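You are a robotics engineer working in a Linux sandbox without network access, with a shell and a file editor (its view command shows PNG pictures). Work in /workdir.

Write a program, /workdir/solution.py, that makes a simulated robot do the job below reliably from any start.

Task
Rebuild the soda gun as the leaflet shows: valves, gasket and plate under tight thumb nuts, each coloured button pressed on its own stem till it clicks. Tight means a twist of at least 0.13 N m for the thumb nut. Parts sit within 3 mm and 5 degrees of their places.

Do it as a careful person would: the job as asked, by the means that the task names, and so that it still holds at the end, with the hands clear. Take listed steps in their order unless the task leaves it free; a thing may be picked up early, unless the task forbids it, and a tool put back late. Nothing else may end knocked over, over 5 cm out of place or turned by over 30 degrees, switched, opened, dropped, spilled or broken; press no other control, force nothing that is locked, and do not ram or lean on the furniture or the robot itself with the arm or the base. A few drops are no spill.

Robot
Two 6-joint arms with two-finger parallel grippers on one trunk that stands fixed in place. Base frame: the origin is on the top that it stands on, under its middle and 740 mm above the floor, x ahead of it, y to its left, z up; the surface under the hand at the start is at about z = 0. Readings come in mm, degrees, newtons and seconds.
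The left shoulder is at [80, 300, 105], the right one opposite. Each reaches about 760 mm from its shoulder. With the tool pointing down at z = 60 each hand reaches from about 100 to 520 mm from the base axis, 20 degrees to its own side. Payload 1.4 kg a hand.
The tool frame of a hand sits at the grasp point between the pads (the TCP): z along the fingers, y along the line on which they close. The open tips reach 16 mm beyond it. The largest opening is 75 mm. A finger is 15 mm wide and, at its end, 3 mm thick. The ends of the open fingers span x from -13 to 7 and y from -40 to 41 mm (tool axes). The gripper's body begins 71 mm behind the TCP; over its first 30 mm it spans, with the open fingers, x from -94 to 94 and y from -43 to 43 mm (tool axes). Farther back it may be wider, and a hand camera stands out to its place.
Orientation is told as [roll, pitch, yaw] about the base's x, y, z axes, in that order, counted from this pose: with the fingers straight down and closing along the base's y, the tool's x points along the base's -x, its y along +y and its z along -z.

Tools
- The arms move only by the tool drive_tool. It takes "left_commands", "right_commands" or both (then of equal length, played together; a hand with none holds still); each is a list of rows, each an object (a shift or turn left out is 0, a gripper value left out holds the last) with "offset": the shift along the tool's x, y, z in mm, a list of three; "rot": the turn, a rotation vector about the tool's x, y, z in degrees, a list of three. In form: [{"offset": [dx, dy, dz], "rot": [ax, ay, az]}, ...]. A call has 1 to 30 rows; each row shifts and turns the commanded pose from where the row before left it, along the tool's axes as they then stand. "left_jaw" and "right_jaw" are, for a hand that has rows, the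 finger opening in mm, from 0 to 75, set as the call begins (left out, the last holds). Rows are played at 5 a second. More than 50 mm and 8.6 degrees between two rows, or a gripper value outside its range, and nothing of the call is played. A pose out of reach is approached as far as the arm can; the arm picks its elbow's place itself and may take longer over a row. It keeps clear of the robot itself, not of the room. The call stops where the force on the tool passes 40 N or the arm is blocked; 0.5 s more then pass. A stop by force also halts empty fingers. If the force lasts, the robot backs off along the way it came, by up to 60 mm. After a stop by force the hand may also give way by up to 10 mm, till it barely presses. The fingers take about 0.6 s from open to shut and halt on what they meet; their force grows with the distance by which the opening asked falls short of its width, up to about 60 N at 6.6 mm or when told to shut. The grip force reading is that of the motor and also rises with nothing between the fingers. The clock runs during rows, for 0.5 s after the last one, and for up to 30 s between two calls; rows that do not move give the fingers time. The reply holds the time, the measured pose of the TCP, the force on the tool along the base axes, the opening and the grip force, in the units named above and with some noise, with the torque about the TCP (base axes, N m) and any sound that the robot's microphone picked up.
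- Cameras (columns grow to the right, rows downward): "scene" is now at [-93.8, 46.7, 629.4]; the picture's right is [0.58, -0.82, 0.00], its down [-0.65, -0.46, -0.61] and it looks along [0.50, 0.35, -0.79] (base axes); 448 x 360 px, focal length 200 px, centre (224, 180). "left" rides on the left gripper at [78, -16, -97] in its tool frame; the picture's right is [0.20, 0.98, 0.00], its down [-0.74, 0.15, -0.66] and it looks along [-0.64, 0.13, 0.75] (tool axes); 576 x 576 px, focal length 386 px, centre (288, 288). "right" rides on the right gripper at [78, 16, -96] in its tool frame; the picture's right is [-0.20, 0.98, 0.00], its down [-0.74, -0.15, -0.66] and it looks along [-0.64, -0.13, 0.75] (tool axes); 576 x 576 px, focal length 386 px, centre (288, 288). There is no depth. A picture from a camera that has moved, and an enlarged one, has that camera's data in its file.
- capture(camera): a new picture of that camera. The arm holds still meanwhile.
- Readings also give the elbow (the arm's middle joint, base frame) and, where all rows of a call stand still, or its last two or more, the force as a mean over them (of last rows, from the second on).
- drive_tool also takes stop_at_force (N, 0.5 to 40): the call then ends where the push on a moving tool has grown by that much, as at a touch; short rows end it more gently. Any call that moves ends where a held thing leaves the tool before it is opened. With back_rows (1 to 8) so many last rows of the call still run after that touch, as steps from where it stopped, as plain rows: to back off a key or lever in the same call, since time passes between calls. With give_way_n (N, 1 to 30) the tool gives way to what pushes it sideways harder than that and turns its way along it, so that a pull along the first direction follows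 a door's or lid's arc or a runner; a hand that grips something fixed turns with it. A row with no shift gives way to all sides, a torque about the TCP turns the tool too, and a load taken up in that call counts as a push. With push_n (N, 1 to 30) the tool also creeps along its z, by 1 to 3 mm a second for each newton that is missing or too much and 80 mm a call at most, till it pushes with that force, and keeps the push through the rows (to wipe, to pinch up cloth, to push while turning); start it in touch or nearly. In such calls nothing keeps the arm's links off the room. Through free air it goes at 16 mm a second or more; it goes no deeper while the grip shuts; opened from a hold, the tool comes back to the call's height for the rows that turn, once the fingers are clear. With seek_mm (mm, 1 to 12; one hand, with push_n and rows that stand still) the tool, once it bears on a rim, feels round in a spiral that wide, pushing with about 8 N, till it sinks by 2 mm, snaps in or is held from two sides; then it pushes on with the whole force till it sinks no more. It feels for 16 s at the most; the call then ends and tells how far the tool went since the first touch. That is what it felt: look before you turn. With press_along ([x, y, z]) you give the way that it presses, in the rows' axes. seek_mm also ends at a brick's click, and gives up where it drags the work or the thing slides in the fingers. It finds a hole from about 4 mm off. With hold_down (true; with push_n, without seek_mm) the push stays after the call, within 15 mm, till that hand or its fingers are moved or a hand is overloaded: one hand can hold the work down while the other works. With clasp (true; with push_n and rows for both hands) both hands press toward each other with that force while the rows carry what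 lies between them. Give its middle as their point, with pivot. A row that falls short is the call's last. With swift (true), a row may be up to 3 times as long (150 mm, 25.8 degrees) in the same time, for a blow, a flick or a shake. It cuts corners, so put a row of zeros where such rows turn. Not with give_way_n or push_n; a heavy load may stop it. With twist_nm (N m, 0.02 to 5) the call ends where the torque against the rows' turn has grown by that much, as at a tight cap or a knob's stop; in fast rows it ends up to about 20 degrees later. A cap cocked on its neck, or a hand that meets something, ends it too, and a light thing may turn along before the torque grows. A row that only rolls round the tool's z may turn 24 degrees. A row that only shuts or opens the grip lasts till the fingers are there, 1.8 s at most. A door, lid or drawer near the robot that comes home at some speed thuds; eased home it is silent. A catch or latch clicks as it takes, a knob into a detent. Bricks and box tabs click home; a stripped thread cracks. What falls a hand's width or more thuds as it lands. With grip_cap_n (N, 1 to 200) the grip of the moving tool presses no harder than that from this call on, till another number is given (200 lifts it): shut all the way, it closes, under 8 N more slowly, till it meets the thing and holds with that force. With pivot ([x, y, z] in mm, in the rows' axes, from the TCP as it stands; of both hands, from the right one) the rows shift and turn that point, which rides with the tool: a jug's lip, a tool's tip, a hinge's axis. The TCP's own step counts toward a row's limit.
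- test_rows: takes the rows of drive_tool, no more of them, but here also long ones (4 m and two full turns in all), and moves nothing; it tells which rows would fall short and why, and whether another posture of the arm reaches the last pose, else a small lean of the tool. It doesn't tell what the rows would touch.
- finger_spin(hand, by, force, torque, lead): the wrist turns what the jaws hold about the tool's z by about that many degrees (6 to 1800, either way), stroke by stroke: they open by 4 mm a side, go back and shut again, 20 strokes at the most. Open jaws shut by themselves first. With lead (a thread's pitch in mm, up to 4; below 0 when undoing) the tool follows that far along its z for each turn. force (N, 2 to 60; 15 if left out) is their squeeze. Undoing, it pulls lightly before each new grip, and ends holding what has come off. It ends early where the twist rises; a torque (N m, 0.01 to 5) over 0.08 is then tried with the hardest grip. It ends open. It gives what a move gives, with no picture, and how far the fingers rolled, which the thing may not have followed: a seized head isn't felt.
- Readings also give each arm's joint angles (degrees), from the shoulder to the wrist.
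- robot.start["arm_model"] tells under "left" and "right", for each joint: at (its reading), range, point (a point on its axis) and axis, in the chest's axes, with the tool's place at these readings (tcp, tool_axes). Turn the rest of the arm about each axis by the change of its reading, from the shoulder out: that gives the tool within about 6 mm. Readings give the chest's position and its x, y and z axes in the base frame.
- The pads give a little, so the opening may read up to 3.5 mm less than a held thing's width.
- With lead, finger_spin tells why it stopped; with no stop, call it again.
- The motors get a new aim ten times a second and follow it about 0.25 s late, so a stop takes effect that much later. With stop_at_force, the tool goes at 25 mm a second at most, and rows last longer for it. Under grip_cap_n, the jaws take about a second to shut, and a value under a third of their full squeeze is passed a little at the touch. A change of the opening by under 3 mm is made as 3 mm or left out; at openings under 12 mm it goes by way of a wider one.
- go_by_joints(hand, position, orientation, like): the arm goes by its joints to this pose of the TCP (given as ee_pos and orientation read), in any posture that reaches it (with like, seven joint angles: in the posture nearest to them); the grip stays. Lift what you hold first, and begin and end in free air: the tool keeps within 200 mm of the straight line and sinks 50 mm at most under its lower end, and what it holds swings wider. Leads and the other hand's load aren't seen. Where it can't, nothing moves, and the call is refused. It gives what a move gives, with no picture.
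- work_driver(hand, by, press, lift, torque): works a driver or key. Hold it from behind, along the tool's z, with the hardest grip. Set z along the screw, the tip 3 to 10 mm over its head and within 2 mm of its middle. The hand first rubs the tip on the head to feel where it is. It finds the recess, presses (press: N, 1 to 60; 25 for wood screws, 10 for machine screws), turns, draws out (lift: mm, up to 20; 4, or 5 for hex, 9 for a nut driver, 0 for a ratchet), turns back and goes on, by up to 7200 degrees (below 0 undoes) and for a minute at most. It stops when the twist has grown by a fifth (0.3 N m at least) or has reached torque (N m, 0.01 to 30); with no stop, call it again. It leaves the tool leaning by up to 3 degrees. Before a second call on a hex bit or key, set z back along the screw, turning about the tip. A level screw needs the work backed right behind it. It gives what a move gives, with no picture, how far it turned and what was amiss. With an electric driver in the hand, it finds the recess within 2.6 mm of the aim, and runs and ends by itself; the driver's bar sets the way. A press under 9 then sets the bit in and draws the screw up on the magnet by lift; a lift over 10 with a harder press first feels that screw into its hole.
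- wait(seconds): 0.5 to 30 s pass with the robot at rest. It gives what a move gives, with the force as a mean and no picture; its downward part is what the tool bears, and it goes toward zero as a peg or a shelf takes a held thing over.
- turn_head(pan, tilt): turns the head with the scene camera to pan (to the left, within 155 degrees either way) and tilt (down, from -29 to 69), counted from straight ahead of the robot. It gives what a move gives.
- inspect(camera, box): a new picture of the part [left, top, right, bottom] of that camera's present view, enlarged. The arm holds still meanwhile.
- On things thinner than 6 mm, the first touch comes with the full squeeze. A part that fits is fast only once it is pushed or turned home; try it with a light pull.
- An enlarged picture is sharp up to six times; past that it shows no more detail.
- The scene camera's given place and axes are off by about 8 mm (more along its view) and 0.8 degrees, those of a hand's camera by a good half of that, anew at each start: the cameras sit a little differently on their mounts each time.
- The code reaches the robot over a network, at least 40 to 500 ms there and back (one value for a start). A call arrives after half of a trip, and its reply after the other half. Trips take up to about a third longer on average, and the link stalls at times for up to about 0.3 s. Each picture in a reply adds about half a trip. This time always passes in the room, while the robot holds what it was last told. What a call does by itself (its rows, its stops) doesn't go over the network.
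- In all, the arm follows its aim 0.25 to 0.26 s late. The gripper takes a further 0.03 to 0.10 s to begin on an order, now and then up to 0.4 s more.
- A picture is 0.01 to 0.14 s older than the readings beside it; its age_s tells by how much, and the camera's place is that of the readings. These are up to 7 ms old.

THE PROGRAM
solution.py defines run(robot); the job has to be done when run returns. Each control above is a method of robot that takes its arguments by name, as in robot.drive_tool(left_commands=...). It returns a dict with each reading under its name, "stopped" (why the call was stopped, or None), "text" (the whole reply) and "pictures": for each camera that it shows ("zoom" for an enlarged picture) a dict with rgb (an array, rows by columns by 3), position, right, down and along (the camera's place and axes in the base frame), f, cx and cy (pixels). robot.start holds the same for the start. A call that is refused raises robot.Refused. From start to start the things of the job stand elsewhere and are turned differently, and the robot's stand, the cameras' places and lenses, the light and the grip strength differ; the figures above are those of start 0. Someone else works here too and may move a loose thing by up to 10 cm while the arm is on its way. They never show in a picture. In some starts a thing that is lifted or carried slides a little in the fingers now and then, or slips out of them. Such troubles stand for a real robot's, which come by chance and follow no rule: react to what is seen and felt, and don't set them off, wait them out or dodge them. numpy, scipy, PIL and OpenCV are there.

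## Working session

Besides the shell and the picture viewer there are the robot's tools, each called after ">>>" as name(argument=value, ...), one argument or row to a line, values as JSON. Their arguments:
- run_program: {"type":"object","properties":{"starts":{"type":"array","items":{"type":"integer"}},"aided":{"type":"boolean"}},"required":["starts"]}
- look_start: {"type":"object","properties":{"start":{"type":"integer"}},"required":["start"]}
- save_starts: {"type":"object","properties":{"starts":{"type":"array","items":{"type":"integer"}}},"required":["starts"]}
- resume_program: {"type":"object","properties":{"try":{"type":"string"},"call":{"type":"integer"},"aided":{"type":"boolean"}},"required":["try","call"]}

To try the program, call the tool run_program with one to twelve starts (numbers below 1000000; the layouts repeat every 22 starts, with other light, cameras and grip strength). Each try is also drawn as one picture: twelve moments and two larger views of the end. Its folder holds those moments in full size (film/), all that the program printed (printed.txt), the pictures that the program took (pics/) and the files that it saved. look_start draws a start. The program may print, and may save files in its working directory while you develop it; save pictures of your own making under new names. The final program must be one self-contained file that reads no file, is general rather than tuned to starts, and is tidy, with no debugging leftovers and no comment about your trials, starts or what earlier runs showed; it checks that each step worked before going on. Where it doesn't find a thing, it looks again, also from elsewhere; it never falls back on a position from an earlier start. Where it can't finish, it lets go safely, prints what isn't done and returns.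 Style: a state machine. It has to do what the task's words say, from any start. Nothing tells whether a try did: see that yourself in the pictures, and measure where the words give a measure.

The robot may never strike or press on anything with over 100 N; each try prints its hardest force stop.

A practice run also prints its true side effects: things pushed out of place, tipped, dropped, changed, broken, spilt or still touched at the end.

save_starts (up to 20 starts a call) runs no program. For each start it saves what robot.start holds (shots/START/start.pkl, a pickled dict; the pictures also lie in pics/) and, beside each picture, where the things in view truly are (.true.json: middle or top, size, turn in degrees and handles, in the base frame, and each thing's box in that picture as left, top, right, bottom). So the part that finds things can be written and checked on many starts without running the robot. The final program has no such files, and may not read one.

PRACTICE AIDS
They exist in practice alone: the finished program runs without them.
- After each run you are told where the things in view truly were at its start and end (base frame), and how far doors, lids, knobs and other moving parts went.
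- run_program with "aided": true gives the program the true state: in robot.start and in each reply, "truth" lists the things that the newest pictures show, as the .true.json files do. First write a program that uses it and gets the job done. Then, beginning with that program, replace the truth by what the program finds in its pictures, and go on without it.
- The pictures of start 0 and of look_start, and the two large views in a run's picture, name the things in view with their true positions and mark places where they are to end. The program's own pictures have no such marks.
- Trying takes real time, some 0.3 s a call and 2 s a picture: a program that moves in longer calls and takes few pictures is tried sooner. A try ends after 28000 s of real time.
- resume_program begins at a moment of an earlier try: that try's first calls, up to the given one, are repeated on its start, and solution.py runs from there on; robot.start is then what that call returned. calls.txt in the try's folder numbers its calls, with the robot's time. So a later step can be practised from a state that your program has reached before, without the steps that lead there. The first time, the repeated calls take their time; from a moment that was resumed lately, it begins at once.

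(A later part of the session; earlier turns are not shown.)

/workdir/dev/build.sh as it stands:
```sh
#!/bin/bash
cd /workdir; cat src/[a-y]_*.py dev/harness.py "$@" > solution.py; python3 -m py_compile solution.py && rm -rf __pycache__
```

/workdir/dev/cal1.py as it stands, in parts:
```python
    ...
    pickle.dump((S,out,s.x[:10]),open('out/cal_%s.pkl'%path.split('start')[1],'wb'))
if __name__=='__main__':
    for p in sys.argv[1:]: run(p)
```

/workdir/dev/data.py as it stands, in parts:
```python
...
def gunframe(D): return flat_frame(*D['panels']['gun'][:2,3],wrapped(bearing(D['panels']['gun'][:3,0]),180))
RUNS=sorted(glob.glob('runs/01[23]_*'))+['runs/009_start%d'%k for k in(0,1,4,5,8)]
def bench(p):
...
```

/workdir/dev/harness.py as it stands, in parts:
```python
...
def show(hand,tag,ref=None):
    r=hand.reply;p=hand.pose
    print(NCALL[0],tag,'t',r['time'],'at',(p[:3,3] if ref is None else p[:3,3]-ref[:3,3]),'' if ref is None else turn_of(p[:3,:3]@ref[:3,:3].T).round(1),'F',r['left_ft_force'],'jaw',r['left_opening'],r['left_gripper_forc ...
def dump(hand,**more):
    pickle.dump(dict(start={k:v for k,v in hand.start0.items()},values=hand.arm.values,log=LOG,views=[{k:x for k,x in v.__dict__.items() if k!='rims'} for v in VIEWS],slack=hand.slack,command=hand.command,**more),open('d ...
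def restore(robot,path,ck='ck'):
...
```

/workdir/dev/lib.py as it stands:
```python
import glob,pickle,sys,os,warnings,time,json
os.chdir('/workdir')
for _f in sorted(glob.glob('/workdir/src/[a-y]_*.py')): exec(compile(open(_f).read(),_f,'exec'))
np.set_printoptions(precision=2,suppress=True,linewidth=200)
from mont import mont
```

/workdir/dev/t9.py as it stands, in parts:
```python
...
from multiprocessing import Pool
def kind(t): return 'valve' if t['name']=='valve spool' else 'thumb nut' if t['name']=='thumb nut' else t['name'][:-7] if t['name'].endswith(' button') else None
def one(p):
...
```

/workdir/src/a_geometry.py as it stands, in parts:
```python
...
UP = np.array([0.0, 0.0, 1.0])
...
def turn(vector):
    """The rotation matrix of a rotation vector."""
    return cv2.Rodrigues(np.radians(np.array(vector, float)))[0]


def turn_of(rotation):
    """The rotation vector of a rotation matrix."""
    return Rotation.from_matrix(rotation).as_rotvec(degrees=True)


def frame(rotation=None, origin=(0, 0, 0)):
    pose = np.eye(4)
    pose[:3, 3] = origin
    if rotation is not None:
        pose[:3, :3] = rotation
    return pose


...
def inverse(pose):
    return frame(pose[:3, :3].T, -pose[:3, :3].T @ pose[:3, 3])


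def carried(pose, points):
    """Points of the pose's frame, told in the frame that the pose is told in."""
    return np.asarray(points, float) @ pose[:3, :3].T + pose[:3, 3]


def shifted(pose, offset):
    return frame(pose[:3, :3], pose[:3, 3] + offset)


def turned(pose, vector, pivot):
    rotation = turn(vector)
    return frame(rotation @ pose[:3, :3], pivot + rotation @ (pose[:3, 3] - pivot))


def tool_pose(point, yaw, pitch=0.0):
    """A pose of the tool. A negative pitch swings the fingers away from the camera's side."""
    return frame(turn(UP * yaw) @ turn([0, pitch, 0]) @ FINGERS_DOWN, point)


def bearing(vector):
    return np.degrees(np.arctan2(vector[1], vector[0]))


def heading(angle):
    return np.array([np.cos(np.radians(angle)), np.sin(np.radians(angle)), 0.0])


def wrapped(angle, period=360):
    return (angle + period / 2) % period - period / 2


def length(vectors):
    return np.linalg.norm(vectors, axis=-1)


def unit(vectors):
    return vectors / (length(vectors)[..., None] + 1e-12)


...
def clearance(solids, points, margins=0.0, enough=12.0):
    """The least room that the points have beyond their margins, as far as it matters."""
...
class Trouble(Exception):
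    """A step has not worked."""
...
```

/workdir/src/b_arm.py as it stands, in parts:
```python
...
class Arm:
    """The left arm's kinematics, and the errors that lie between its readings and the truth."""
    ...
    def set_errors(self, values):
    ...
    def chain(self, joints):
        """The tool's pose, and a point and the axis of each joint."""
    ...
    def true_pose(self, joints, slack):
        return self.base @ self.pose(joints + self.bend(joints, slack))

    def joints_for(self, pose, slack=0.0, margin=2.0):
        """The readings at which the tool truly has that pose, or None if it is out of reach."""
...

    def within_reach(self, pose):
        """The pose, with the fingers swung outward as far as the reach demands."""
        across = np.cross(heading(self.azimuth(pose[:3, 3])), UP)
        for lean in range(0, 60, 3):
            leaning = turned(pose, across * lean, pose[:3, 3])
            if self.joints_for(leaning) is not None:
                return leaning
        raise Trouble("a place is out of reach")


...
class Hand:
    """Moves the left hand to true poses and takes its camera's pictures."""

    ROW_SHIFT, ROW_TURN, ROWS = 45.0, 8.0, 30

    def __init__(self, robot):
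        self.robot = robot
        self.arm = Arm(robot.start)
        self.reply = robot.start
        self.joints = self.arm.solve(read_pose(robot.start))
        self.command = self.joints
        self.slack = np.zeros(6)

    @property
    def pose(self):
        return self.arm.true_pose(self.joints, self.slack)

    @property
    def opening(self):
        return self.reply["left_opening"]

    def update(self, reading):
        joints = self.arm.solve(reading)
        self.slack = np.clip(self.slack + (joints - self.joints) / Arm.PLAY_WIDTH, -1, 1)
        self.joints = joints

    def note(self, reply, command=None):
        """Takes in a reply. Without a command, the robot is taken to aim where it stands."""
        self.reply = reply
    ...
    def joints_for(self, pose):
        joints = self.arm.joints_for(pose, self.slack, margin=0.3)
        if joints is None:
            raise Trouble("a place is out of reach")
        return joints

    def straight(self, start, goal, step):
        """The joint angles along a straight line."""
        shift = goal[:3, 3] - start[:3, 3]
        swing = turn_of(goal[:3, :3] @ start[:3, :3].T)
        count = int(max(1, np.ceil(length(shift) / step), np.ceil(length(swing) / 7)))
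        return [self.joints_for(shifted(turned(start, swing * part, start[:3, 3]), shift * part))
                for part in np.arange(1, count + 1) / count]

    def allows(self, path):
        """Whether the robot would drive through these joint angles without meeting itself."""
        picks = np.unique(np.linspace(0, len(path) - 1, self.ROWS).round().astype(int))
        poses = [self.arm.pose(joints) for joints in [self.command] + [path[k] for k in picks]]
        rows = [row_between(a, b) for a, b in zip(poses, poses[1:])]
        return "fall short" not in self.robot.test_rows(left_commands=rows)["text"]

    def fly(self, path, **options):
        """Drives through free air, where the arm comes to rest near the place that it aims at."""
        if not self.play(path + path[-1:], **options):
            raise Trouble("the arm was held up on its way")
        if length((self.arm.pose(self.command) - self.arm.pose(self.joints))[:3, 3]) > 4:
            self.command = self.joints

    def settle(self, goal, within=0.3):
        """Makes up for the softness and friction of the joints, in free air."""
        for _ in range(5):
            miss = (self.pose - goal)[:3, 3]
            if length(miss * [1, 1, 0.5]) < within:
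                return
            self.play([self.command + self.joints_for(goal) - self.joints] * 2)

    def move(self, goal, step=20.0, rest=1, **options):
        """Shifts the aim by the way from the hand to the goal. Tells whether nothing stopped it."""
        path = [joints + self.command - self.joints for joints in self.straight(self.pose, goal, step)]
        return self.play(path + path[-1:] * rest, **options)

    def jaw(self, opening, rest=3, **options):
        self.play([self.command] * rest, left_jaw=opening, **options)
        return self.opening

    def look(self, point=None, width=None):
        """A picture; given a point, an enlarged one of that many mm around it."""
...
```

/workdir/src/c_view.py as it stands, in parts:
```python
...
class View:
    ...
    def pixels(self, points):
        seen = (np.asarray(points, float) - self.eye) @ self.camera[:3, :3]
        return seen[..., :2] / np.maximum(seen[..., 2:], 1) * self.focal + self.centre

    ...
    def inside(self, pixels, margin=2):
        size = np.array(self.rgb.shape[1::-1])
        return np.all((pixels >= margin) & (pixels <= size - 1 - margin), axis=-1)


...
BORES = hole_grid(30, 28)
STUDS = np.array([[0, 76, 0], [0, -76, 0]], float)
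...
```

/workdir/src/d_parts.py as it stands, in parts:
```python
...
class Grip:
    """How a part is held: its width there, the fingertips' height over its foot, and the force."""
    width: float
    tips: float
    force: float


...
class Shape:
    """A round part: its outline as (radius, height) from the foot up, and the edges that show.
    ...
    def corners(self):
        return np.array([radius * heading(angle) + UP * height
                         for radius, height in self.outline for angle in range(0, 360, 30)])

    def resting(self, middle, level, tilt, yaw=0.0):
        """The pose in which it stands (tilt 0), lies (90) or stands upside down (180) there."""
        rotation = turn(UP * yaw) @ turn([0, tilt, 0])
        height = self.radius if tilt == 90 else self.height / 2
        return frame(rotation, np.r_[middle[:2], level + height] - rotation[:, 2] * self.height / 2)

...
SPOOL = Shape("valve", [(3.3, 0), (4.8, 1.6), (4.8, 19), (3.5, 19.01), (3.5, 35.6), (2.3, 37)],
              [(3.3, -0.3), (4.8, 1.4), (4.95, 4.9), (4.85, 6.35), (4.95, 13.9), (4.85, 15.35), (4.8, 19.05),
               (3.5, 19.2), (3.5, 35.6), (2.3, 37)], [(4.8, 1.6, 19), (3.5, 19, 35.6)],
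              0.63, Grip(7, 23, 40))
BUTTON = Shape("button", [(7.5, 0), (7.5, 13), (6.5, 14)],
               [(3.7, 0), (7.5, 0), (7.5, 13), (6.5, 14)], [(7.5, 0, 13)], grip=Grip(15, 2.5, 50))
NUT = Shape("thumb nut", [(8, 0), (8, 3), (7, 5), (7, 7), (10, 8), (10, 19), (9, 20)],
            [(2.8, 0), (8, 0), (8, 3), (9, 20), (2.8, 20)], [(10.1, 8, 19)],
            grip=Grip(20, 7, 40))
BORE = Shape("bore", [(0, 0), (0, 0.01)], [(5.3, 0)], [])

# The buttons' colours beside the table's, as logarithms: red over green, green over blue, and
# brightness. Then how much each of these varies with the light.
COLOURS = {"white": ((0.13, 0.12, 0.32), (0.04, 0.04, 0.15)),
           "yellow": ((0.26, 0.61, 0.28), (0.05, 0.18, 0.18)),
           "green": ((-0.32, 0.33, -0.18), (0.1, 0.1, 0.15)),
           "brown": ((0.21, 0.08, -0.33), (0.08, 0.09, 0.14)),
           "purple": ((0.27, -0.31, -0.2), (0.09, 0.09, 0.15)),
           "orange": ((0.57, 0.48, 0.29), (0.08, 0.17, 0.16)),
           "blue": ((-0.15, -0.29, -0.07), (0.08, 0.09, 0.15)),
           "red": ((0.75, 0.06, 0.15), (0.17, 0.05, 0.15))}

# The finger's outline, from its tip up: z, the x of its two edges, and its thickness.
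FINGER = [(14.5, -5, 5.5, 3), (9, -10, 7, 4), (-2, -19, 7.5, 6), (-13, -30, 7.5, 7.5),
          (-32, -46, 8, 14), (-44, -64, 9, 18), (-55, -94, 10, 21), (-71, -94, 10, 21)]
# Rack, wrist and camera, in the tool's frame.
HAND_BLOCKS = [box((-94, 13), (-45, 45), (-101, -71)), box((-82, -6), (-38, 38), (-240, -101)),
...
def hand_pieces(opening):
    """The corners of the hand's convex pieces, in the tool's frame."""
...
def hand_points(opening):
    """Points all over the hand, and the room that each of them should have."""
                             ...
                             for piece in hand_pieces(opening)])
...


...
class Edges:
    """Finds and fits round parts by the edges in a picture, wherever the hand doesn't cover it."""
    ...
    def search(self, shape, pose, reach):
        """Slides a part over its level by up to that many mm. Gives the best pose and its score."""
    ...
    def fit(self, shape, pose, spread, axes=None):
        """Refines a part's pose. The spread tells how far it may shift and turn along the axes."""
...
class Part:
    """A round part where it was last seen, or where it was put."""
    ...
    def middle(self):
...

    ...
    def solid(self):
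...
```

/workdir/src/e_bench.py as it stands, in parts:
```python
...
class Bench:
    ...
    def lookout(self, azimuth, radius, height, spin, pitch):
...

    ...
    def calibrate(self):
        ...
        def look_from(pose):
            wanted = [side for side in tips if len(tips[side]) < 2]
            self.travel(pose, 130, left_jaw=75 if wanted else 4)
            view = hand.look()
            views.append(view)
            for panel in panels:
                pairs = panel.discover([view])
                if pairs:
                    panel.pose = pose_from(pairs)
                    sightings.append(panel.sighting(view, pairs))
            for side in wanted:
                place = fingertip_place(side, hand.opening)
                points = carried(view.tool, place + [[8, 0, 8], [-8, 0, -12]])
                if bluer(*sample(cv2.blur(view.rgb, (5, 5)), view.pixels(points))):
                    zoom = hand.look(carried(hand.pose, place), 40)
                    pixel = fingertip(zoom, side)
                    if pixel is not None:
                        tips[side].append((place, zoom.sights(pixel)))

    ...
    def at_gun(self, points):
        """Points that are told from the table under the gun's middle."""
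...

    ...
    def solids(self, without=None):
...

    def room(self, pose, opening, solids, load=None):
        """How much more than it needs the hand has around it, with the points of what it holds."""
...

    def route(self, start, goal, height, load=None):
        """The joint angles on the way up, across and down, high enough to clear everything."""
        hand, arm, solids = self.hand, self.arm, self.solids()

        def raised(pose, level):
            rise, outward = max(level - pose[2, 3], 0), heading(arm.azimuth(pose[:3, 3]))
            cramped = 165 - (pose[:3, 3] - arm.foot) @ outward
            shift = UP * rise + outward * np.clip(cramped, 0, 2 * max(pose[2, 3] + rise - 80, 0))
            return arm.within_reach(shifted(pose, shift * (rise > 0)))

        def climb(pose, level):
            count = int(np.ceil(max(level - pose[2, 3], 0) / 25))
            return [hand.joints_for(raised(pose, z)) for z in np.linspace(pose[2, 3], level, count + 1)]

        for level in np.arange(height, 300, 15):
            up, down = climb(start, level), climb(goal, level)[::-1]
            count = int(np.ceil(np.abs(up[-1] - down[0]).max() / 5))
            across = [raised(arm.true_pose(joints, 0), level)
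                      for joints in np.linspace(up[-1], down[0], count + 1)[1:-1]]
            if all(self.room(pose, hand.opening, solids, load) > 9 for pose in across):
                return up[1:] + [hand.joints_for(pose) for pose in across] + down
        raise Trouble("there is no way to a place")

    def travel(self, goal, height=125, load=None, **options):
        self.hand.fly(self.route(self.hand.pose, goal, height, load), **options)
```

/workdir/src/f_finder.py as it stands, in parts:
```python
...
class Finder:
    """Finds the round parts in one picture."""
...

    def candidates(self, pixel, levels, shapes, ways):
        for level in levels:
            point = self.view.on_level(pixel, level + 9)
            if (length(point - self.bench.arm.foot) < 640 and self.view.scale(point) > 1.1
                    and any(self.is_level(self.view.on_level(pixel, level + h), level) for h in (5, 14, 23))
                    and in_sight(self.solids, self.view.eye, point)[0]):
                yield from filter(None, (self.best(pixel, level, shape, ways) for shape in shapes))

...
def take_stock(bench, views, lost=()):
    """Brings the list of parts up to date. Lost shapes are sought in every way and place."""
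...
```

View /workdir/runs/010_start0/film.png

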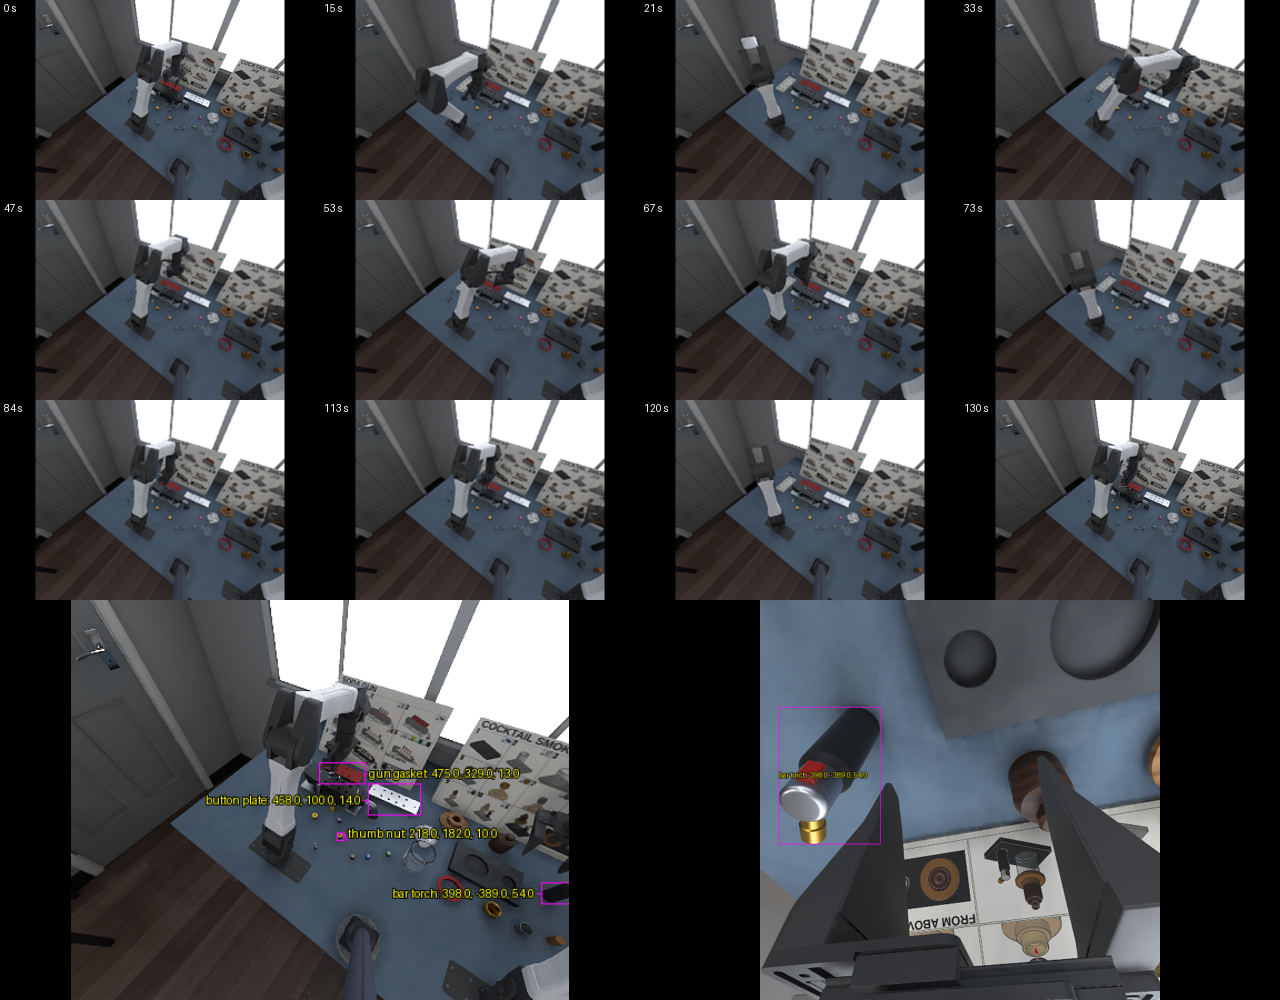

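```bash
cd /workdir; python3 - <<'E'
import re
p='src/d_parts.py';s=open(p).read()
s=s.replace('''    """How a part is held: its width there, the fingertips' height over its foot, and the force."""
    width: float
    tips: float
''','''    """Where a part is held: the width there and the height over its foot. Then the force."""
    width: float
    height: float
''')
s=s.replace('Grip(7, 23, 40)','Grip(7, 31, 40)').replace('Grip(15, 2.5, 50)','Grip(15, 10.5, 50)').replace('Grip(20, 7, 40)','Grip(20, 15, 40)')
open(p,'w').write(s)
p='src/b_arm.py';s=open(p).read()
s=s.replace('''    def within_reach(self, pose):''','''    def leeway(self, joints):
        """About how far the hand is from where the robot would stop it short of its own arm."""
        pose, points, _ = self.chain(joints)
        skin, gaps = carried(pose, hand_points(20)[0][::12]), []
        for start, end, radius in ((points[1], points[2], 40), (self.foot, self.foot + 100 * UP, 62)):
            shares = np.clip((skin - start) @ (end - start) / length(end - start) ** 2, 0, 1)
            gaps.append(length(skin - start - np.outer(shares, end - start)).min() - radius)
        return min(gaps)

    def within_reach(self, pose):''')
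open(p,'w').write(s)
E
cat > src/g_planner.py <<'E'


# ----------------------------------------------------------------------------------- planner

LOOK_BACK = 45.0
HOVER = 14.0


def cheapest(options, *tests):
    """The least cost and its option. Each test adds to the cost, and is made only if it matters."""
    heap = [(cost, k, 0, option) for k, (cost, option) in enumerate(options)]
    heapq.heapify(heap)
    while heap:
        cost, k, stage, option = heapq.heappop(heap)
        if stage == len(tests):
            return cost, option
        cost += tests[stage](option)
        if cost < np.inf:
            heapq.heappush(heap, (cost, k, stage + 1, option))
    return np.inf, None


def squeezed(part, tool):
    """The pose that a part takes in the tool's frame when the jaws shut on it."""
    hold = inverse(tool) @ part.pose
    point, axis = carried(hold, UP * part.shape.grip.height), hold[:3, 2]
    swing = np.degrees(np.cross(axis, unit(axis * [1, 0, 1])))
    return shifted(turned(hold, swing, point), point * [0, -1, 0])


def lean_of(hold):
    """By how much a held part leans when the fingers point straight down."""
    return -bearing([-hold[2, 2], hold[0, 2]])


def holding(hold, foot, yaw, tilt=0.0):
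    """The tool's pose at which the held part has its foot there, with that tilt."""
    pose = tool_pose(foot, yaw, wrapped(tilt - lean_of(hold)))
    return shifted(pose, -pose[:3, :3] @ hold[:3, 3])


@dataclass(eq=False)
class Grasp:
    """A way to take a part. The hand comes and goes upright, or slanted along its fingers."""
    part: Part
    yaw: float
    pitch: float
    roll: float
    aside: float
    slanted: bool
    opening: float

    @cached_property
    def pose(self):
        point = carried(self.part.pose, UP * self.part.shape.grip.height)
        pose = (tool_pose(point, self.yaw, self.pitch) @ frame(turn([self.roll, 0, 0]))
                @ frame(None, [-self.aside, 0, -8]))
        tips = carried(pose, np.concatenate(hand_pieces(self.opening)[4:]))[:, 2].min()
        return shifted(pose, UP * max(self.part.solid.low[2] + 2.4 - tips, 0))

    @cached_property
    def hold(self):
        return squeezed(self.part, self.pose)

    def back(self, distance):
        return shifted(self.pose, distance * (-self.pose[:3, 2] if self.slanted else UP))


class Planner:
    """Chooses how to take a part and how to put it down."""

    def __init__(self, bench):
        self.bench, self.hand, self.arm = bench, bench.hand, bench.arm
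        self.chance = np.random.default_rng(0)

    def awkwardness(self, pose):
        """The cost of an arm's posture."""
        joints = self.arm.joints_for(pose, margin=4)
        leeway = -np.inf if joints is None else self.arm.leeway(joints)
        return max(10 - leeway, 0) / 4 if leeway > -10 else np.inf

    def tightness(self, poses, opening, solids):
        """The cost of passing near things on the way out from the first pose."""
        least = 3.0
        for pose in poses:
            least = min(least, self.bench.room(pose, opening, solids)
                        - min(length((pose - poses[0])[:3, 3]) / 15, 4))
            if least < 0:
                return np.inf
        return 2 * (3 - least)

    def refusal(self, above, pose):
        """No cost if the robot lets the hand go to the first pose and on to the second one."""
        try:
            path = self.bench.route(self.hand.pose, above) + self.hand.straight(above, pose, 15)
        except Trouble:
            return np.inf
        return 0 if self.hand.allows(path) else np.inf

    def putting(self, shape, hold, places, solids, confirm=False):
        """The cost and the tool's pose for putting a part on the best of these places.

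        A place is a cost, the point for the part's foot, and the part's tilt.
        """
        def above(pose):
            return shifted(pose, UP * LOOK_BACK)

        options = [(cost + abs(spin) / 60, (foot, self.arm.azimuth(foot) + spin, tilt))
                   for cost, foot, tilt in places if abs(wrapped(tilt - lean_of(hold))) < 75
                   for spin in range(-135, 136, 15)]
        tests = [self.awkwardness, lambda pose: self.awkwardness(above(pose)),
                 lambda pose: self.tightness([pose, above(pose)], shape.grip.width + 8, solids)]
        if confirm:
            tests.append(lambda pose: self.refusal(above(pose), pose))
        return cheapest([(cost, holding(hold, *way)) for cost, way in options], *tests)

    def spare_places(self, part, solids):
        """Free places on the table, for a part that has to be taken anew on its way."""
        points = [self.arm.foot + radius * heading(azimuth)
                  for radius in range(170, 420, 30) for azimuth in range(-70, 71, 7)]
        rooms = [clearance(solids, point + np.outer([8, 30], UP), enough=60) for point in points]
        best = np.argsort(-np.array(rooms) + 8 * self.chance.random(len(points)))[:4]
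        ways = [(8, 0, 0)] + [(cost, side * tilt, part.shape.radius) for side in (-1, 1)
                              for cost, tilt in ((20, 90), (22, 105)) if part.tilt > tilt - 45]
        return [(cost, points[k] + UP * height, tilt) for k in best for cost, tilt, height in ways]

    def grasps(self, part, whim):
        """All ways to take a part, each with its cost. A whim makes for other choices."""
        azimuth, axis = self.arm.azimuth(part.middle), part.pose[:3, 2]
        lying = abs(axis[2]) < 0.7
        yaws = bearing(axis) + np.array([0, 180]) if lying else azimuth + np.arange(-135, 136, 15)
        pitches = range(-44, 45, 4) if lying else range(-40, 41, 8)
        whims = {yaw: whim * self.chance.random() for yaw in yaws}
        for yaw, pitch, roll, aside, slanted, play in itertools.product(
                yaws, pitches, [0] if lying else [0, -10, 10, -20, 20], (0, 3), (False, True), (12, 7)):
            if pitch or roll or not slanted:
                cost = (abs(wrapped(yaw - azimuth)) / 60 + abs(pitch) / 10 + abs(roll) / 4 + aside / 2
                        + slanted / 2 + (12 - play) / 4 + whims[yaw])
                yield cost, Grasp(part, yaw, pitch, roll, aside, slanted, part.shape.grip.width + play)

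    def taking(self, part, seat, whim=0.0):
        """The best grasp for bringing a part to its seat, or else nearer to that."""
        others = self.bench.solids(without=part)
        spare, known = self.spare_places(part, others), {}

        def way_out(grasp):
            poses = [grasp.back(distance) for distance in (0, 15, 30, LOOK_BACK)]
            poses += [shifted(poses[-1], UP * rise) for rise in (25, 50) if poses[-1][2, 3] + rise < 130]
            load = carried(grasp.hold, part.shape.corners())
            if grasp.slanted and any(clearance(others, carried(grasp.back(distance), load)) < 0.5
                                     for distance in (4, 15, 30)):
                return np.inf
            return self.tightness(poses, grasp.opening, others + [part.solid])

        def onward(grasp):
            key = round(lean_of(grasp.hold)), *grasp.hold[:3, 3].round()
            if key not in known:
                known[key] = self.putting(part.shape, grasp.hold, seat.places(grasp.hold) + spare, others)[0]
            return known[key]

        grasp = cheapest(self.grasps(part, whim), lambda grasp: self.awkwardness(grasp.pose),
                         lambda grasp: self.awkwardness(grasp.back(LOOK_BACK)), way_out, onward,
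                         lambda grasp: self.refusal(grasp.back(LOOK_BACK), grasp.pose))[1]
        if grasp is None:
            raise Trouble(f"no way to take the {part.kind}")
        return grasp
E
python3 - <<'E'
p='/workdir/src/e_bench.py';s=open(p).read()
s=s.replace("def route(self, start, goal, height, load=None):","def route(self, start, goal, load=None, height=130):")
s=s.replace('''    def travel(self, goal, height=125, load=None, **options):
        self.hand.fly(self.route(self.hand.pose, goal, height, load), **options)
''','''    def travel(self, goal, load=None, **options):
        self.hand.fly(self.route(self.hand.pose, goal, load), **options)


''')
s=s.replace("self.travel(pose, 130, left_jaw","self.travel(pose, left_jaw")
open(p,'w').write(s)
E
cat > dev/p1.py <<'E'
from data import *
from multiprocessing import Pool
def kind(t): return SPOOL if t['name']=='valve spool' else NUT if t['name']=='thumb nut' else BUTTON if t['name'].endswith(' button') else None
class Seat:
    def __init__(s,b,sh): s.foot=b.at_gun({SPOOL:[15,14,47],NUT:[0,76,72.5],BUTTON:[15,14,76]}[sh]);s.sh=sh
    def places(s,hold): return [] if s.sh is NUT and (abs(lean_of(hold))>3 or abs(hold[0,3])>1.5) else [(0,s.foot,0)]
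def setup(p):
    b,V,T=bench(p);h=Hand.__new__(Hand);h.arm=b.arm;h.joints=h.command=b.arm.joints_for(b.lookout(0,290,145,0,0));h.slack=np.zeros(6);h.reply={'left_opening':20};h.allows=lambda path:True;b.hand=h
    for t in T:
        sh=kind(t)
        if sh: b.parts.append(Part(sh,sh.resting(t['at'],{24:5.5,22:3}.get(t['centre'][2],0),t['tilt'],t['yaw'])))
    return b,Planner(b)
def one(p):
    b,P=setup(p);o=[];t0=time.time()
    for q in sorted(b.parts,key=lambda q:([SPOOL,NUT,BUTTON].index(q.shape),q.tilt,q.pose[2,3])):
        S=Seat(b,q.shape);t1=time.time()
        try: g=P.taking(q,S)
        except Trouble: o.append('NONE %s %s'%(q.kind,q.middle));continue
        c,pose=P.putting(q.shape,g.hold,S.places(g.hold),b.solids(q))
        if g.pitch or g.roll or g.aside or c>2 or time.time()-t1>2: o.append('   %s %s spin %d pitch %d roll %d aside %d sl %d open %d room %.1f put %.1f  %.1fs'%(q.kind,q.middle.round(),wrapped(g.yaw-b.arm.azimuth(q.middle)),g.pitch,g.roll,g.aside,g.slanted,g.opening,b.room(g.pose,g.opening,b.solids(q)),c,time.time()-t1))
        b.parts.remove(q)
    return '\n'.join(['%s %.0fs'%(p,time.time()-t0)]+o)
if __name__=='__main__':
    with Pool(2) as Q:
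        for r in Q.imap(one,RUNS): print(r)
E
OMP_NUM_THREADS=1 python3 dev/p1.py
```

```text
runs/012_start10 11s
   valve [290. 310.  18.] spin 0 pitch -8 roll 0 aside 0 sl 0 open 19 room 7.1 put 0.0  0.1s
   valve [562. 483.  18.] spin 0 pitch -24 roll 0 aside 0 sl 0 open 19 room 7.5 put 0.2  0.7s
   valve [441. 572.  18.] spin 0 pitch -16 roll 0 aside 0 sl 0 open 19 room 12.0 put 0.0  0.2s
   valve [530. 485.  18.] spin 0 pitch -16 roll 0 aside 0 sl 0 open 19 room 12.0 put 0.0  0.3s
   valve [124. 393.   5.] spin -103 pitch 20 roll 0 aside 0 sl 0 open 19 room 1.9 put 0.0  6.7s
   button [306.  65.   7.] spin 0 pitch -8 roll 0 aside 0 sl 0 open 27 room 2.7 put 0.0  0.2s
   button [235. 225.   7.] spin -15 pitch -8 roll 0 aside 0 sl 0 open 27 room 2.7 put 0.0  0.3s
runs/012_start11 2s
   valve [433. 570.  18.] spin 0 pitch -8 roll 0 aside 0 sl 0 open 19 room 12.0 put 0.0  0.1s
   button [395. 235.   7.] spin 15 pitch 0 roll 0 aside 3 sl 0 open 27 room 3.1 put 0.0  0.2s
   button [396. 366.   7.] spin -15 pitch 0 roll 0 aside 3 sl 0 open 27 room 2.8 put 0.0  0.3s
runs/012_start12 3s
   valve [393. 611.  18.] spin 0 pitch -8 roll 0 aside 0 sl 0 open 19 room 12.0 put 0.0  0.1s
   valve [427. 579.  18.] spin 0 pitch -8 roll 0 aside 0 sl 0 open 19 room 12.0 put 0.0  0.1s
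   button [ 98. 185.   7.] spin 45 pitch 0 roll 0 aside 3 sl 0 open 27 room 3.4 put 0.0  0.3s
   button [463.  -7.   7.] spin 0 pitch -16 roll 0 aside 3 sl 0 open 27 room 2.9 put 0.0  1.3s
runs/012_start13 19s
   valve [488. 477.  18.] spin 0 pitch -8 roll 0 aside 0 sl 1 open 19 room 12.0 put 0.0  0.2s
   valve [347. 617.  18.] spin 0 pitch -8 roll 0 aside 0 sl 0 open 19 room 12.0 put 0.0  0.1s
   thumb nut [397. 166.  10.] spin 0 pitch 0 roll 10 aside 0 sl 1 open 32 room 0.4 put 0.5  15.5s
   button [415. 346.   7.] spin 0 pitch 0 roll 0 aside 3 sl 0 open 27 room 2.6 put 1.0  1.1s
   button [409. 605.   7.] spin 0 pitch -8 roll 0 aside 0 sl 0 open 27 room 2.7 put 0.0  0.2s
runs/012_start14 7s
   valve [520. 541.  18.] spin 0 pitch -16 roll 0 aside 0 sl 1 open 19 room 12.0 put 0.0  0.5s
   valve [496. 498.  18.] spin 0 pitch -16 roll 0 aside 0 sl 0 open 19 room 12.0 put 0.0  0.3s
   valve [319. 164.  18.] spin 0 pitch -8 roll 0 aside 0 sl 0 open 19 room 4.9 put 0.0  0.1s
   valve [280. 313.  18.] spin 0 pitch -8 roll 0 aside 0 sl 0 open 19 room 12.0 put 0.0  0.2s
   valve [179. 485.  18.] spin 0 pitch -8 roll 0 aside 0 sl 0 open 19 room 12.0 put 0.0  0.2s
   valve [119. 365.  18.] spin 45 pitch 16 roll 0 aside 0 sl 1 open 19 room 12.0 put 1.5  2.2s
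   valve [306. 601.  18.] spin 0 pitch -8 roll 0 aside 0 sl 0 open 19 room 12.0 put 0.0  0.2s
   button [255.  75.   7.] spin 30 pitch -8 roll 0 aside 0 sl 0 open 27 room 2.7 put 0.0  0.4s
   button [195. 144.   7.] spin 0 pitch -8 roll 0 aside 0 sl 0 open 27 room 2.7 put 0.0  0.3s
   button [272. 258.   7.] spin 0 pitch -8 roll 0 aside 0 sl 0 open 27 room 2.7 put 0.0  0.2s
   button [275. 409.   7.] spin 0 pitch -8 roll 0 aside 0 sl 0 open 27 room 2.7 put 0.0  0.2s
   button [228. 451.   7.] spin 0 pitch -8 roll 0 aside 0 sl 0 open 27 room 2.7 put 0.0  0.3s
   button [500. 462.   7.] spin 0 pitch -8 roll 0 aside 0 sl 0 open 27 room 2.7 put 0.0  0.2s
   button [486. 219.   7.] spin -30 pitch -8 roll 0 aside 0 sl 0 open 27 room 2.7 put 0.0  0.3s
runs/012_start15 2s
   valve [479. 477.  18.] spin 0 pitch -8 roll 0 aside 0 sl 0 open 19 room 11.9 put 0.0  0.1s
   valve [381. 612.  18.] spin 0 pitch -8 roll 0 aside 0 sl 0 open 19 room 12.0 put 0.0  0.1s
runs/012_start16 3s
   valve [488. 468.  18.] spin 0 pitch -8 roll 0 aside 0 sl 0 open 19 room 12.0 put 0.0  0.1s
   valve [354. 645.  18.] spin 0 pitch -8 roll 0 aside 0 sl 0 open 19 room 12.0 put 0.0  0.1s
   button [515. 535.   7.] spin 0 pitch -16 roll 0 aside 3 sl 0 open 27 room 2.9 put 0.0  1.3s
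runs/012_start2 10s
   valve [303. 387.  18.] spin 15 pitch -8 roll 0 aside 0 sl 0 open 19 room 3.3 put 0.0  0.2s
   valve [515. 501.  18.] spin 0 pitch -16 roll 0 aside 0 sl 0 open 19 room 12.0 put 0.0  0.3s
   valve [218. 295.  18.] spin 30 pitch -8 roll 0 aside 0 sl 0 open 19 room 12.0 put 0.0  0.2s
   valve [283. 329.  18.] spin 0 pitch -8 roll 0 aside 0 sl 0 open 19 room 11.4 put 0.0  0.1s
   valve [186. 337.  18.] spin 45 pitch -8 roll 0 aside 0 sl 0 open 19 room 12.0 put 0.0  0.2s
   valve [256. 632.  18.] spin 0 pitch -8 roll 0 aside 0 sl 0 open 19 room 12.0 put 0.0  0.1s
   valve [438. 411.  18.] spin 0 pitch -8 roll 0 aside 0 sl 0 open 19 room 12.0 put 0.0  0.1s
   valve [278. 241.  18.] spin 0 pitch -8 roll 0 aside 0 sl 0 open 19 room 12.0 put 0.0  0.1s
   button [382.  41.   7.] spin 15 pitch -8 roll 0 aside 0 sl 0 open 27 room 2.7 put 0.0  0.3s
   button [217. 151.   7.] spin 0 pitch -8 roll 0 aside 0 sl 0 open 27 room 2.7 put 0.0  0.3s
   button [222. 346.   7.] spin 30 pitch -8 roll 0 aside 0 sl 0 open 27 room 2.7 put 0.0  0.4s
   button [145. 263.   7.] spin 45 pitch 8 roll 0 aside 0 sl 1 open 27 room 2.7 put 1.8  6.2s
   button [228. 410.   7.] spin -15 pitch -8 roll 0 aside 0 sl 0 open 27 room 2.7 put 0.0  0.4s
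   button [310. 114.   7.] spin 0 pitch -8 roll 0 aside 0 sl 0 open 27 room 2.7 put 0.0  0.3s
   button [265.  86.   7.] spin 0 pitch -8 roll 0 aside 0 sl 0 open 27 room 2.7 put 0.0  0.2s
   button [139. 518.   7.] spin 0 pitch -8 roll 0 aside 0 sl 0 open 27 room 2.7 put 0.0  0.2s
runs/012_start3 4s
   valve [526. 540.  18.] spin 0 pitch -24 roll 0 aside 0 sl 0 open 19 room 7.9 put 0.2  0.7s
   button [482. 563.   7.] spin 0 pitch -16 roll 0 aside 3 sl 0 open 27 room 2.9 put 0.0  1.4s
runs/012_start6 14s
   valve [572. 530.  18.] spin 0 pitch -24 roll 0 aside 0 sl 1 open 19 room 12.0 put 0.2  1.3s
   valve [443. 602.  18.] spin 0 pitch -16 roll 0 aside 0 sl 0 open 19 room 12.0 put 0.0  0.3s
   thumb nut [143. 307.  10.] spin 75 pitch 0 roll -10 aside 0 sl 1 open 32 room 4.4 put 0.0  4.9s
   button [115. 241.   7.] spin 45 pitch 16 roll 0 aside 0 sl 1 open 27 room 2.2 put 1.5  5.9s
runs/012_start7 10s
   valve [468. 579.  18.] spin 0 pitch -16 roll 0 aside 0 sl 0 open 19 room 12.0 put 0.0  0.3s
   valve [128. 322.  18.] spin 45 pitch 8 roll 0 aside 0 sl 0 open 19 room 7.0 put 0.5  1.0s
   button [279. 224.   7.] spin -120 pitch 8 roll 0 aside 0 sl 0 open 27 room 2.7 put 0.8  2.6s
   button [107. 377.   7.] spin -60 pitch 0 roll 10 aside 0 sl 0 open 27 room 1.8 put 0.0  4.5s
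runs/012_start9 8s
   valve [380. 404.  22.] spin 0 pitch 8 roll 0 aside 3 sl 1 open 19 room 3.3 put 1.0  1.6s
   button [246.  26.   7.] spin 120 pitch 8 roll 0 aside 0 sl 0 open 27 room 2.7 put 1.0  2.4s
   button [505. 619.   7.] spin 0 pitch -24 roll 0 aside 3 sl 0 open 27 room 2.9 put 0.0  2.6s
runs/013_start17 7s
   valve [353. 222.   5.] spin -74 pitch -4 roll 0 aside 0 sl 0 open 14 room 0.7 put inf  4.6s
runs/013_start18 2s
   valve [497. 596.  18.] spin 0 pitch -24 roll 0 aside 0 sl 0 open 19 room 12.0 put 0.2  0.7s
runs/013_start19 4s
   valve [456. 498.  18.] spin 0 pitch -8 roll 0 aside 0 sl 0 open 19 room 12.0 put 0.0  0.1s
runs/009_start0 10s
   valve [488. 515.  18.] spin 0 pitch -16 roll 0 aside 0 sl 0 open 19 room 12.0 put 0.0  0.3s
   valve [414. 591.  18.] spin 0 pitch -8 roll 0 aside 0 sl 0 open 19 room 12.0 put 0.0  0.1s
   valve [504. 556.  18.] spin 0 pitch -16 roll 0 aside 0 sl 1 open 19 room 12.0 put 0.0  0.4s
   button [473. 572.   7.] spin 0 pitch -16 roll 0 aside 3 sl 0 open 27 room 2.9 put 0.0  1.3s
   button [298. 261.   7.] spin 0 pitch -32 roll 0 aside 3 sl 0 open 27 room 3.0 put 0.0  3.7s
   button [257.  30.   7.] spin 120 pitch 0 roll 0 aside 3 sl 0 open 27 room 3.4 put 0.8  2.2s
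runs/009_start1 8s
   valve [466. 450.  18.] spin 0 pitch -8 roll 0 aside 0 sl 0 open 19 room 12.0 put 0.0  0.1s
   valve [467. 530.  18.] spin 0 pitch -8 roll 0 aside 0 sl 1 open 19 room 12.0 put 0.0  0.2s
   button [120. 340.   7.] spin 45 pitch 8 roll 0 aside 0 sl 1 open 27 room 2.7 put 1.0  5.3s
runs/009_start4 4s
   valve [305. 297.  18.] spin 0 pitch -32 roll 0 aside 0 sl 0 open 19 room 5.7 put 0.7  2.1s
   valve [420. 604.  18.] spin 0 pitch -16 roll 0 aside 0 sl 0 open 19 room 12.0 put 0.0  0.2s
   valve [482. 470.  18.] spin 0 pitch -8 roll 0 aside 0 sl 0 open 19 room 12.0 put 0.0  0.1s
runs/009_start5 3s
   valve [499. 495.  18.] spin 0 pitch -16 roll 0 aside 0 sl 0 open 19 room 12.0 put 0.0  0.3s
   valve [442. 613.  18.] spin 0 pitch -16 roll 0 aside 0 sl 0 open 19 room 12.0 put 0.0  0.2s
   button [275.  38.   7.] spin 105 pitch 0 roll 0 aside 3 sl 0 open 27 room 3.4 put 0.2  1.1s
runs/009_start8 2s
   valve [441. 569.  18.] spin 0 pitch -8 roll 0 aside 0 sl 1 open 19 room 12.0 put 0.0  0.2s
   button [470. 534.   7.] spin 0 pitch -8 roll 0 aside 0 sl 0 open 27 room 2.7 put 0.0  0.2s
```

```bash
cd /workdir; cat > dev/p2.py <<'E'
from data import *
for p in RUNS:
    D=pickle.load(open(p+'/data.pkl','rb'));arm=Arm(D['start']);arm.set_errors(D['values']);G=gunframe(D);o=[]
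    for s in STUDS:
        c=carried(G,s);az=arm.azimuth(c)
        for spin in(-120,-90,-45,0,45,90,120):
            z=[z for z in range(80,200,4) if arm.joints_for(tool_pose(c+UP*z,az+spin),margin=0.5) is not None]
            o.append(max(z) if z else 0)
    print(p[5:],o,arm.error['offset'][3].round(1))
print(arm.limits)
E
OMP_NUM_THREADS=1 python3 dev/p2.py
```

```text
012_start10 [164, 160, 152, 148, 152, 160, 164, 160, 156, 148, 144, 148, 156, 160] -2.1
012_start11 [184, 180, 176, 172, 176, 180, 184, 184, 180, 172, 168, 172, 180, 184] 3.1
012_start12 [176, 176, 168, 164, 168, 176, 176, 176, 172, 164, 160, 164, 172, 176] 1.5
012_start13 [164, 164, 156, 152, 156, 164, 168, 164, 160, 152, 148, 152, 160, 164] -1.6
012_start14 [156, 152, 144, 140, 144, 152, 156, 156, 152, 144, 140, 144, 152, 156] -2.8
012_start15 [168, 164, 160, 156, 160, 164, 168, 168, 164, 156, 152, 156, 164, 168] -1.1
012_start16 [172, 168, 164, 160, 164, 168, 172, 172, 168, 160, 156, 160, 168, 172] -0.1
012_start2 [156, 156, 148, 144, 148, 156, 156, 156, 152, 144, 140, 144, 152, 156] -3.3
012_start3 [184, 180, 176, 172, 176, 180, 184, 184, 180, 172, 168, 172, 180, 184] 3.2
012_start6 [172, 168, 160, 156, 160, 168, 172, 172, 168, 160, 156, 160, 168, 172] -0.6
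012_start7 [188, 188, 180, 180, 180, 188, 188, 188, 184, 180, 176, 180, 184, 188] 4.4
012_start9 [180, 180, 172, 168, 172, 180, 180, 180, 176, 172, 168, 172, 176, 180] 2.7
013_start17 [184, 188, 188, 188, 188, 188, 184, 188, 188, 184, 184, 184, 188, 188] 5.0
013_start18 [172, 168, 160, 160, 160, 168, 172, 172, 168, 160, 156, 160, 168, 172] -0.1
013_start19 [172, 172, 172, 172, 172, 172, 172, 172, 172, 172, 168, 172, 176, 172] 0.6
009_start0 [168, 164, 156, 152, 156, 164, 168, 168, 164, 156, 148, 156, 164, 168] -0.5
009_start1 [184, 184, 176, 176, 176, 184, 184, 184, 180, 176, 172, 176, 180, 184] 4.5
009_start4 [172, 168, 160, 156, 160, 168, 172, 168, 164, 160, 156, 160, 164, 168] 0.3
009_start5 [168, 168, 160, 156, 160, 168, 168, 168, 164, 156, 152, 156, 164, 168] -0.7
009_start8 [176, 176, 168, 164, 168, 176, 176, 176, 172, 168, 164, 168, 172, 176] 1.8
[[-148.  173.]
 [ -88.  118.]
 [   2.  175.]
 [ -88.   88.]
 [   2.  178.]
 [-118.  118.]]
```

```bash
cd /workdir; python3 - <<'E'
p='src/g_planner.py';s=open(p).read()
s=s.replace("joints = self.arm.joints_for(pose, margin=4)","joints = self.arm.joints_for(pose)")
s=s.replace("            return shifted(pose, UP * LOOK_BACK)\n","            return shifted(pose, UP * 34)\n")
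open(p,'w').write(s)
p='src/b_arm.py';s=open(p).read()
s=s.replace('''    def move(self, goal, step=20.0, rest=1, **options):''','''    def nudge(self, shift, step=4.0, rest=2, **options):
        """Shifts the aim. Against a thing, the soft arm then presses by STIFFNESS for each mm."""
        path = self.straight(self.aim, shifted(self.aim, shift), step)
        return self.play(path + path[-1:] * rest, **options)

    def ease(self):
        """Takes the aim back to the hand's height, so that it no longer presses."""
        self.nudge(UP * (self.pose - self.aim)[2, 3], step=8)

    def move(self, goal, step=20.0, rest=1, **options):''')
s=s.replace('''    @property
    def opening(self):
        return self.reply["left_opening"]
''','''    @property
    def aim(self):
        return self.arm.true_pose(self.command, self.slack)

    @property
    def opening(self):
        return self.reply["left_opening"]
''')
s=s.replace("    ROW_SHIFT, ROW_TURN, ROWS = 45.0, 8.0, 30\n","    ROW_SHIFT, ROW_TURN, ROWS = 45.0, 8.0, 30\n    STIFFNESS = 0.65\n")
open(p,'w').write(s)
p='src/d_parts.py';s=open(p).read()
s=s.replace('''BORE = Shape("bore", [(0, 0), (0, 0.01)], [(5.3, 0)], [])
''','''BORE = Shape("bore", [(0, 0), (0, 0.01)], [(5.3, 0)], [])
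HOLE = Shape("hole", [(0, 0), (0, 0.01)], [(4.0, 0)], [])
STEM = Shape("stem", [(3.5, 0), (3.5, 9.6), (2.3, 11)], [(3.5, 9.6), (2.3, 11)], [(3.5, 1, 9.6)], 0.7)


@dataclass(eq=False)
class Pattern:
    """Round marks, each a shape and its place, that are found and fitted as one thing."""
    marks: list
    clarity: float = 0.8
    height: float = 0.0

    def edges(self, pose, eye, spacing):
        edges = [shape.edges(pose @ frame(None, place), eye, spacing) for shape, place in self.marks]
        return tuple(map(np.concatenate, zip(*edges)))

''')
open(p,'w').write(s)
p='src/f_finder.py';s=open(p).read()
s=s.replace('''    def candidates(self, pixel, levels, shapes, ways):''','''    def measure(self, part):
        """The part as a close picture shows it, near its place and resting as it did."""
        swings = range(-24, 25, 6) if 45 < part.tilt < 135 else [0]
        pose = max((self.edges.search(part.shape, turned(part.pose, UP * swing, part.middle), 9)
                    for swing in swings), key=lambda found: found[1])[0]
        part = Part(part.shape, *self.edges.fit(part.shape, pose, [3, 3, 0.1, 0.1, 0.1, 5]), part.colour)
        colour = self.colour(part) if part.shape is BUTTON else None
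        return part if colour is None else replace(part, colour=colour)

    def candidates(self, pixel, levels, shapes, ways):''')
open(p,'w').write(s)
E
cat > dev/x4.py <<'E'
class Seat:
    def __init__(s,b,sh,place,z): s.place=place;s.foot=b.at_gun(place+UP*z);s.sh=sh
    def places(s,hold): return [] if s.sh is NUT and (abs(lean_of(hold))>3 or abs(hold[0,3])>1.5) else [(0,s.foot,0)]
def pick(hand,b,P,part,S):
    g=P.taking(part,S); print('grasp',part.kind,part.middle,g.yaw,g.pitch,g.roll,g.aside)
    b.travel(g.back(LOOK_BACK),left_jaw=g.opening)
    seen=Finder(b,hand.look(part.middle,70)).measure(part); print('  seen',seen.kind,seen.middle-part.middle,'%.2f'%seen.score)
    if seen.score<0.6: b.parts.remove(part); raise Trouble('not there')
    g=replace(g,part=seen)
    hand.move(g.back(10),step=10);hand.settle(g.back(10),.6);hand.move(g.pose,step=4);hand.settle(g.pose,.6);show(hand,'  at',g.pose)
    hand.jaw(0,rest=6,grip_cap_n=part.shape.grip.force); hold=squeezed(seen,hand.pose); b.parts.remove(part)
    hand.move(g.back(LOOK_BACK),step=10); show(hand,'  up',g.pose)
    return hold
def inhand(hand,shape,hold):
    v=hand.look(carried(hand.pose@hold,UP*shape.height/2),55);E=Edges(v)
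    p,s0=E.search(shape,v.tool@hold,3);p,s=E.fit(shape,p,[1,.3,1,.5,4,.1],v.tool[:3,:3]);h=inverse(v.tool)@p
    print('  held',h[:3,3]-hold[:3,3],'lean %.1f -> %.1f'%(lean_of(hold),lean_of(h)),'%.2f %.2f'%(s0,s));v.items=[(shape,p)]
    return h
def gunfit(hand,b,place,marks,solids=()):
    at=b.gun.pose@frame(None,place);v=hand.look(at[:3,3],110)
    pat=Pattern([(s,q-place) for s,q in marks if v.inside(v.pixels(carried(b.gun.pose,q)),20)]);E=Edges(v,solids)
    p,s0=E.search(pat,at,4);p,s=E.fit(pat,p,[2,2,1,.2,.2,.5]);print('  gun',len(pat.marks),(p-at)[:3,3],turn_of(p[:3,:3]@at[:3,:3].T),'%.2f %.2f'%(s0,s));v.items=[(pat,p)]
    return p
def valves(hand,b,P):
    for k,place in enumerate(BORES):
      for attempt in range(3):
       try:
        S=Seat(b,SPOOL,place,46.5);part=min([p for p in b.parts if p.shape is SPOOL and not p.home],key=lambda p:-p.score)
        hold=pick(hand,b,P,part,S)
        c,pose=P.putting(SPOOL,hold,S.places(hold),b.solids(),True)
        b.travel(shifted(pose,UP*(19.5+HOVER)),carried(hold,SPOOL.corners())); show(hand,'  hover',pose)
        hold=inhand(hand,SPOOL,hold)
        at=gunfit(hand,b,place,[(BORE,q) for q in BORES],[Part(SPOOL,hand.pose@hold).solid])
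        goal=holding(hold,at[:3,3],bearing(pose[:3,1])-90)
        hand.move(shifted(goal,UP*3),step=4);hand.settle(shifted(goal,UP*3));show(hand,'  above',goal)
        hand.nudge(-UP*11,step=2);show(hand,'  in',goal)
        hand.nudge(-UP*24,step=3);show(hand,'  down',goal)
        hand.ease();show(hand,'  eased',goal)
        hand.jaw(15);hand.nudge(UP*30,step=10,rest=1);b.parts.append(Part(SPOOL,frame(None,S.foot),home=True))
        break
       except Trouble as e: print('TROUBLE',e); show(hand,'')
def run(robot):
    hand,b,D=restore(robot,'009_start0'); P=Planner(b); take_stock(b,b.views); ck=None
    try:
        valves(hand,b,P); hand.look()
        ck=dict(call=NCALL[0],slack=hand.slack,command=hand.command)
    finally:
        dump(hand,panels={p.name:p.pose for p in b.panels},ck=ck,parts=[(p.shape.name,p.pose,p.score,p.colour,p.home) for p in b.parts])
E
python3 - <<'E'
p='/workdir/dev/harness.py';s=open(p).read()
s=s.replace("views=[{k:x for k,x in v.__dict__.items() if k!='rims'} for v in VIEWS]","views=[{k:([(marks(s),p) for s,p in x] if k=='items' else x) for k,x in v.__dict__.items() if k!='rims'} for v in VIEWS]")
s=s.replace("def dump(","def marks(s): return s.name if isinstance(s,Shape) else [(a.name,q) for a,q in s.marks]\ndef dump(")
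open(p,'w').write(s)
E
dev/build.sh dev/x4.py
```

```text
(no output)
```

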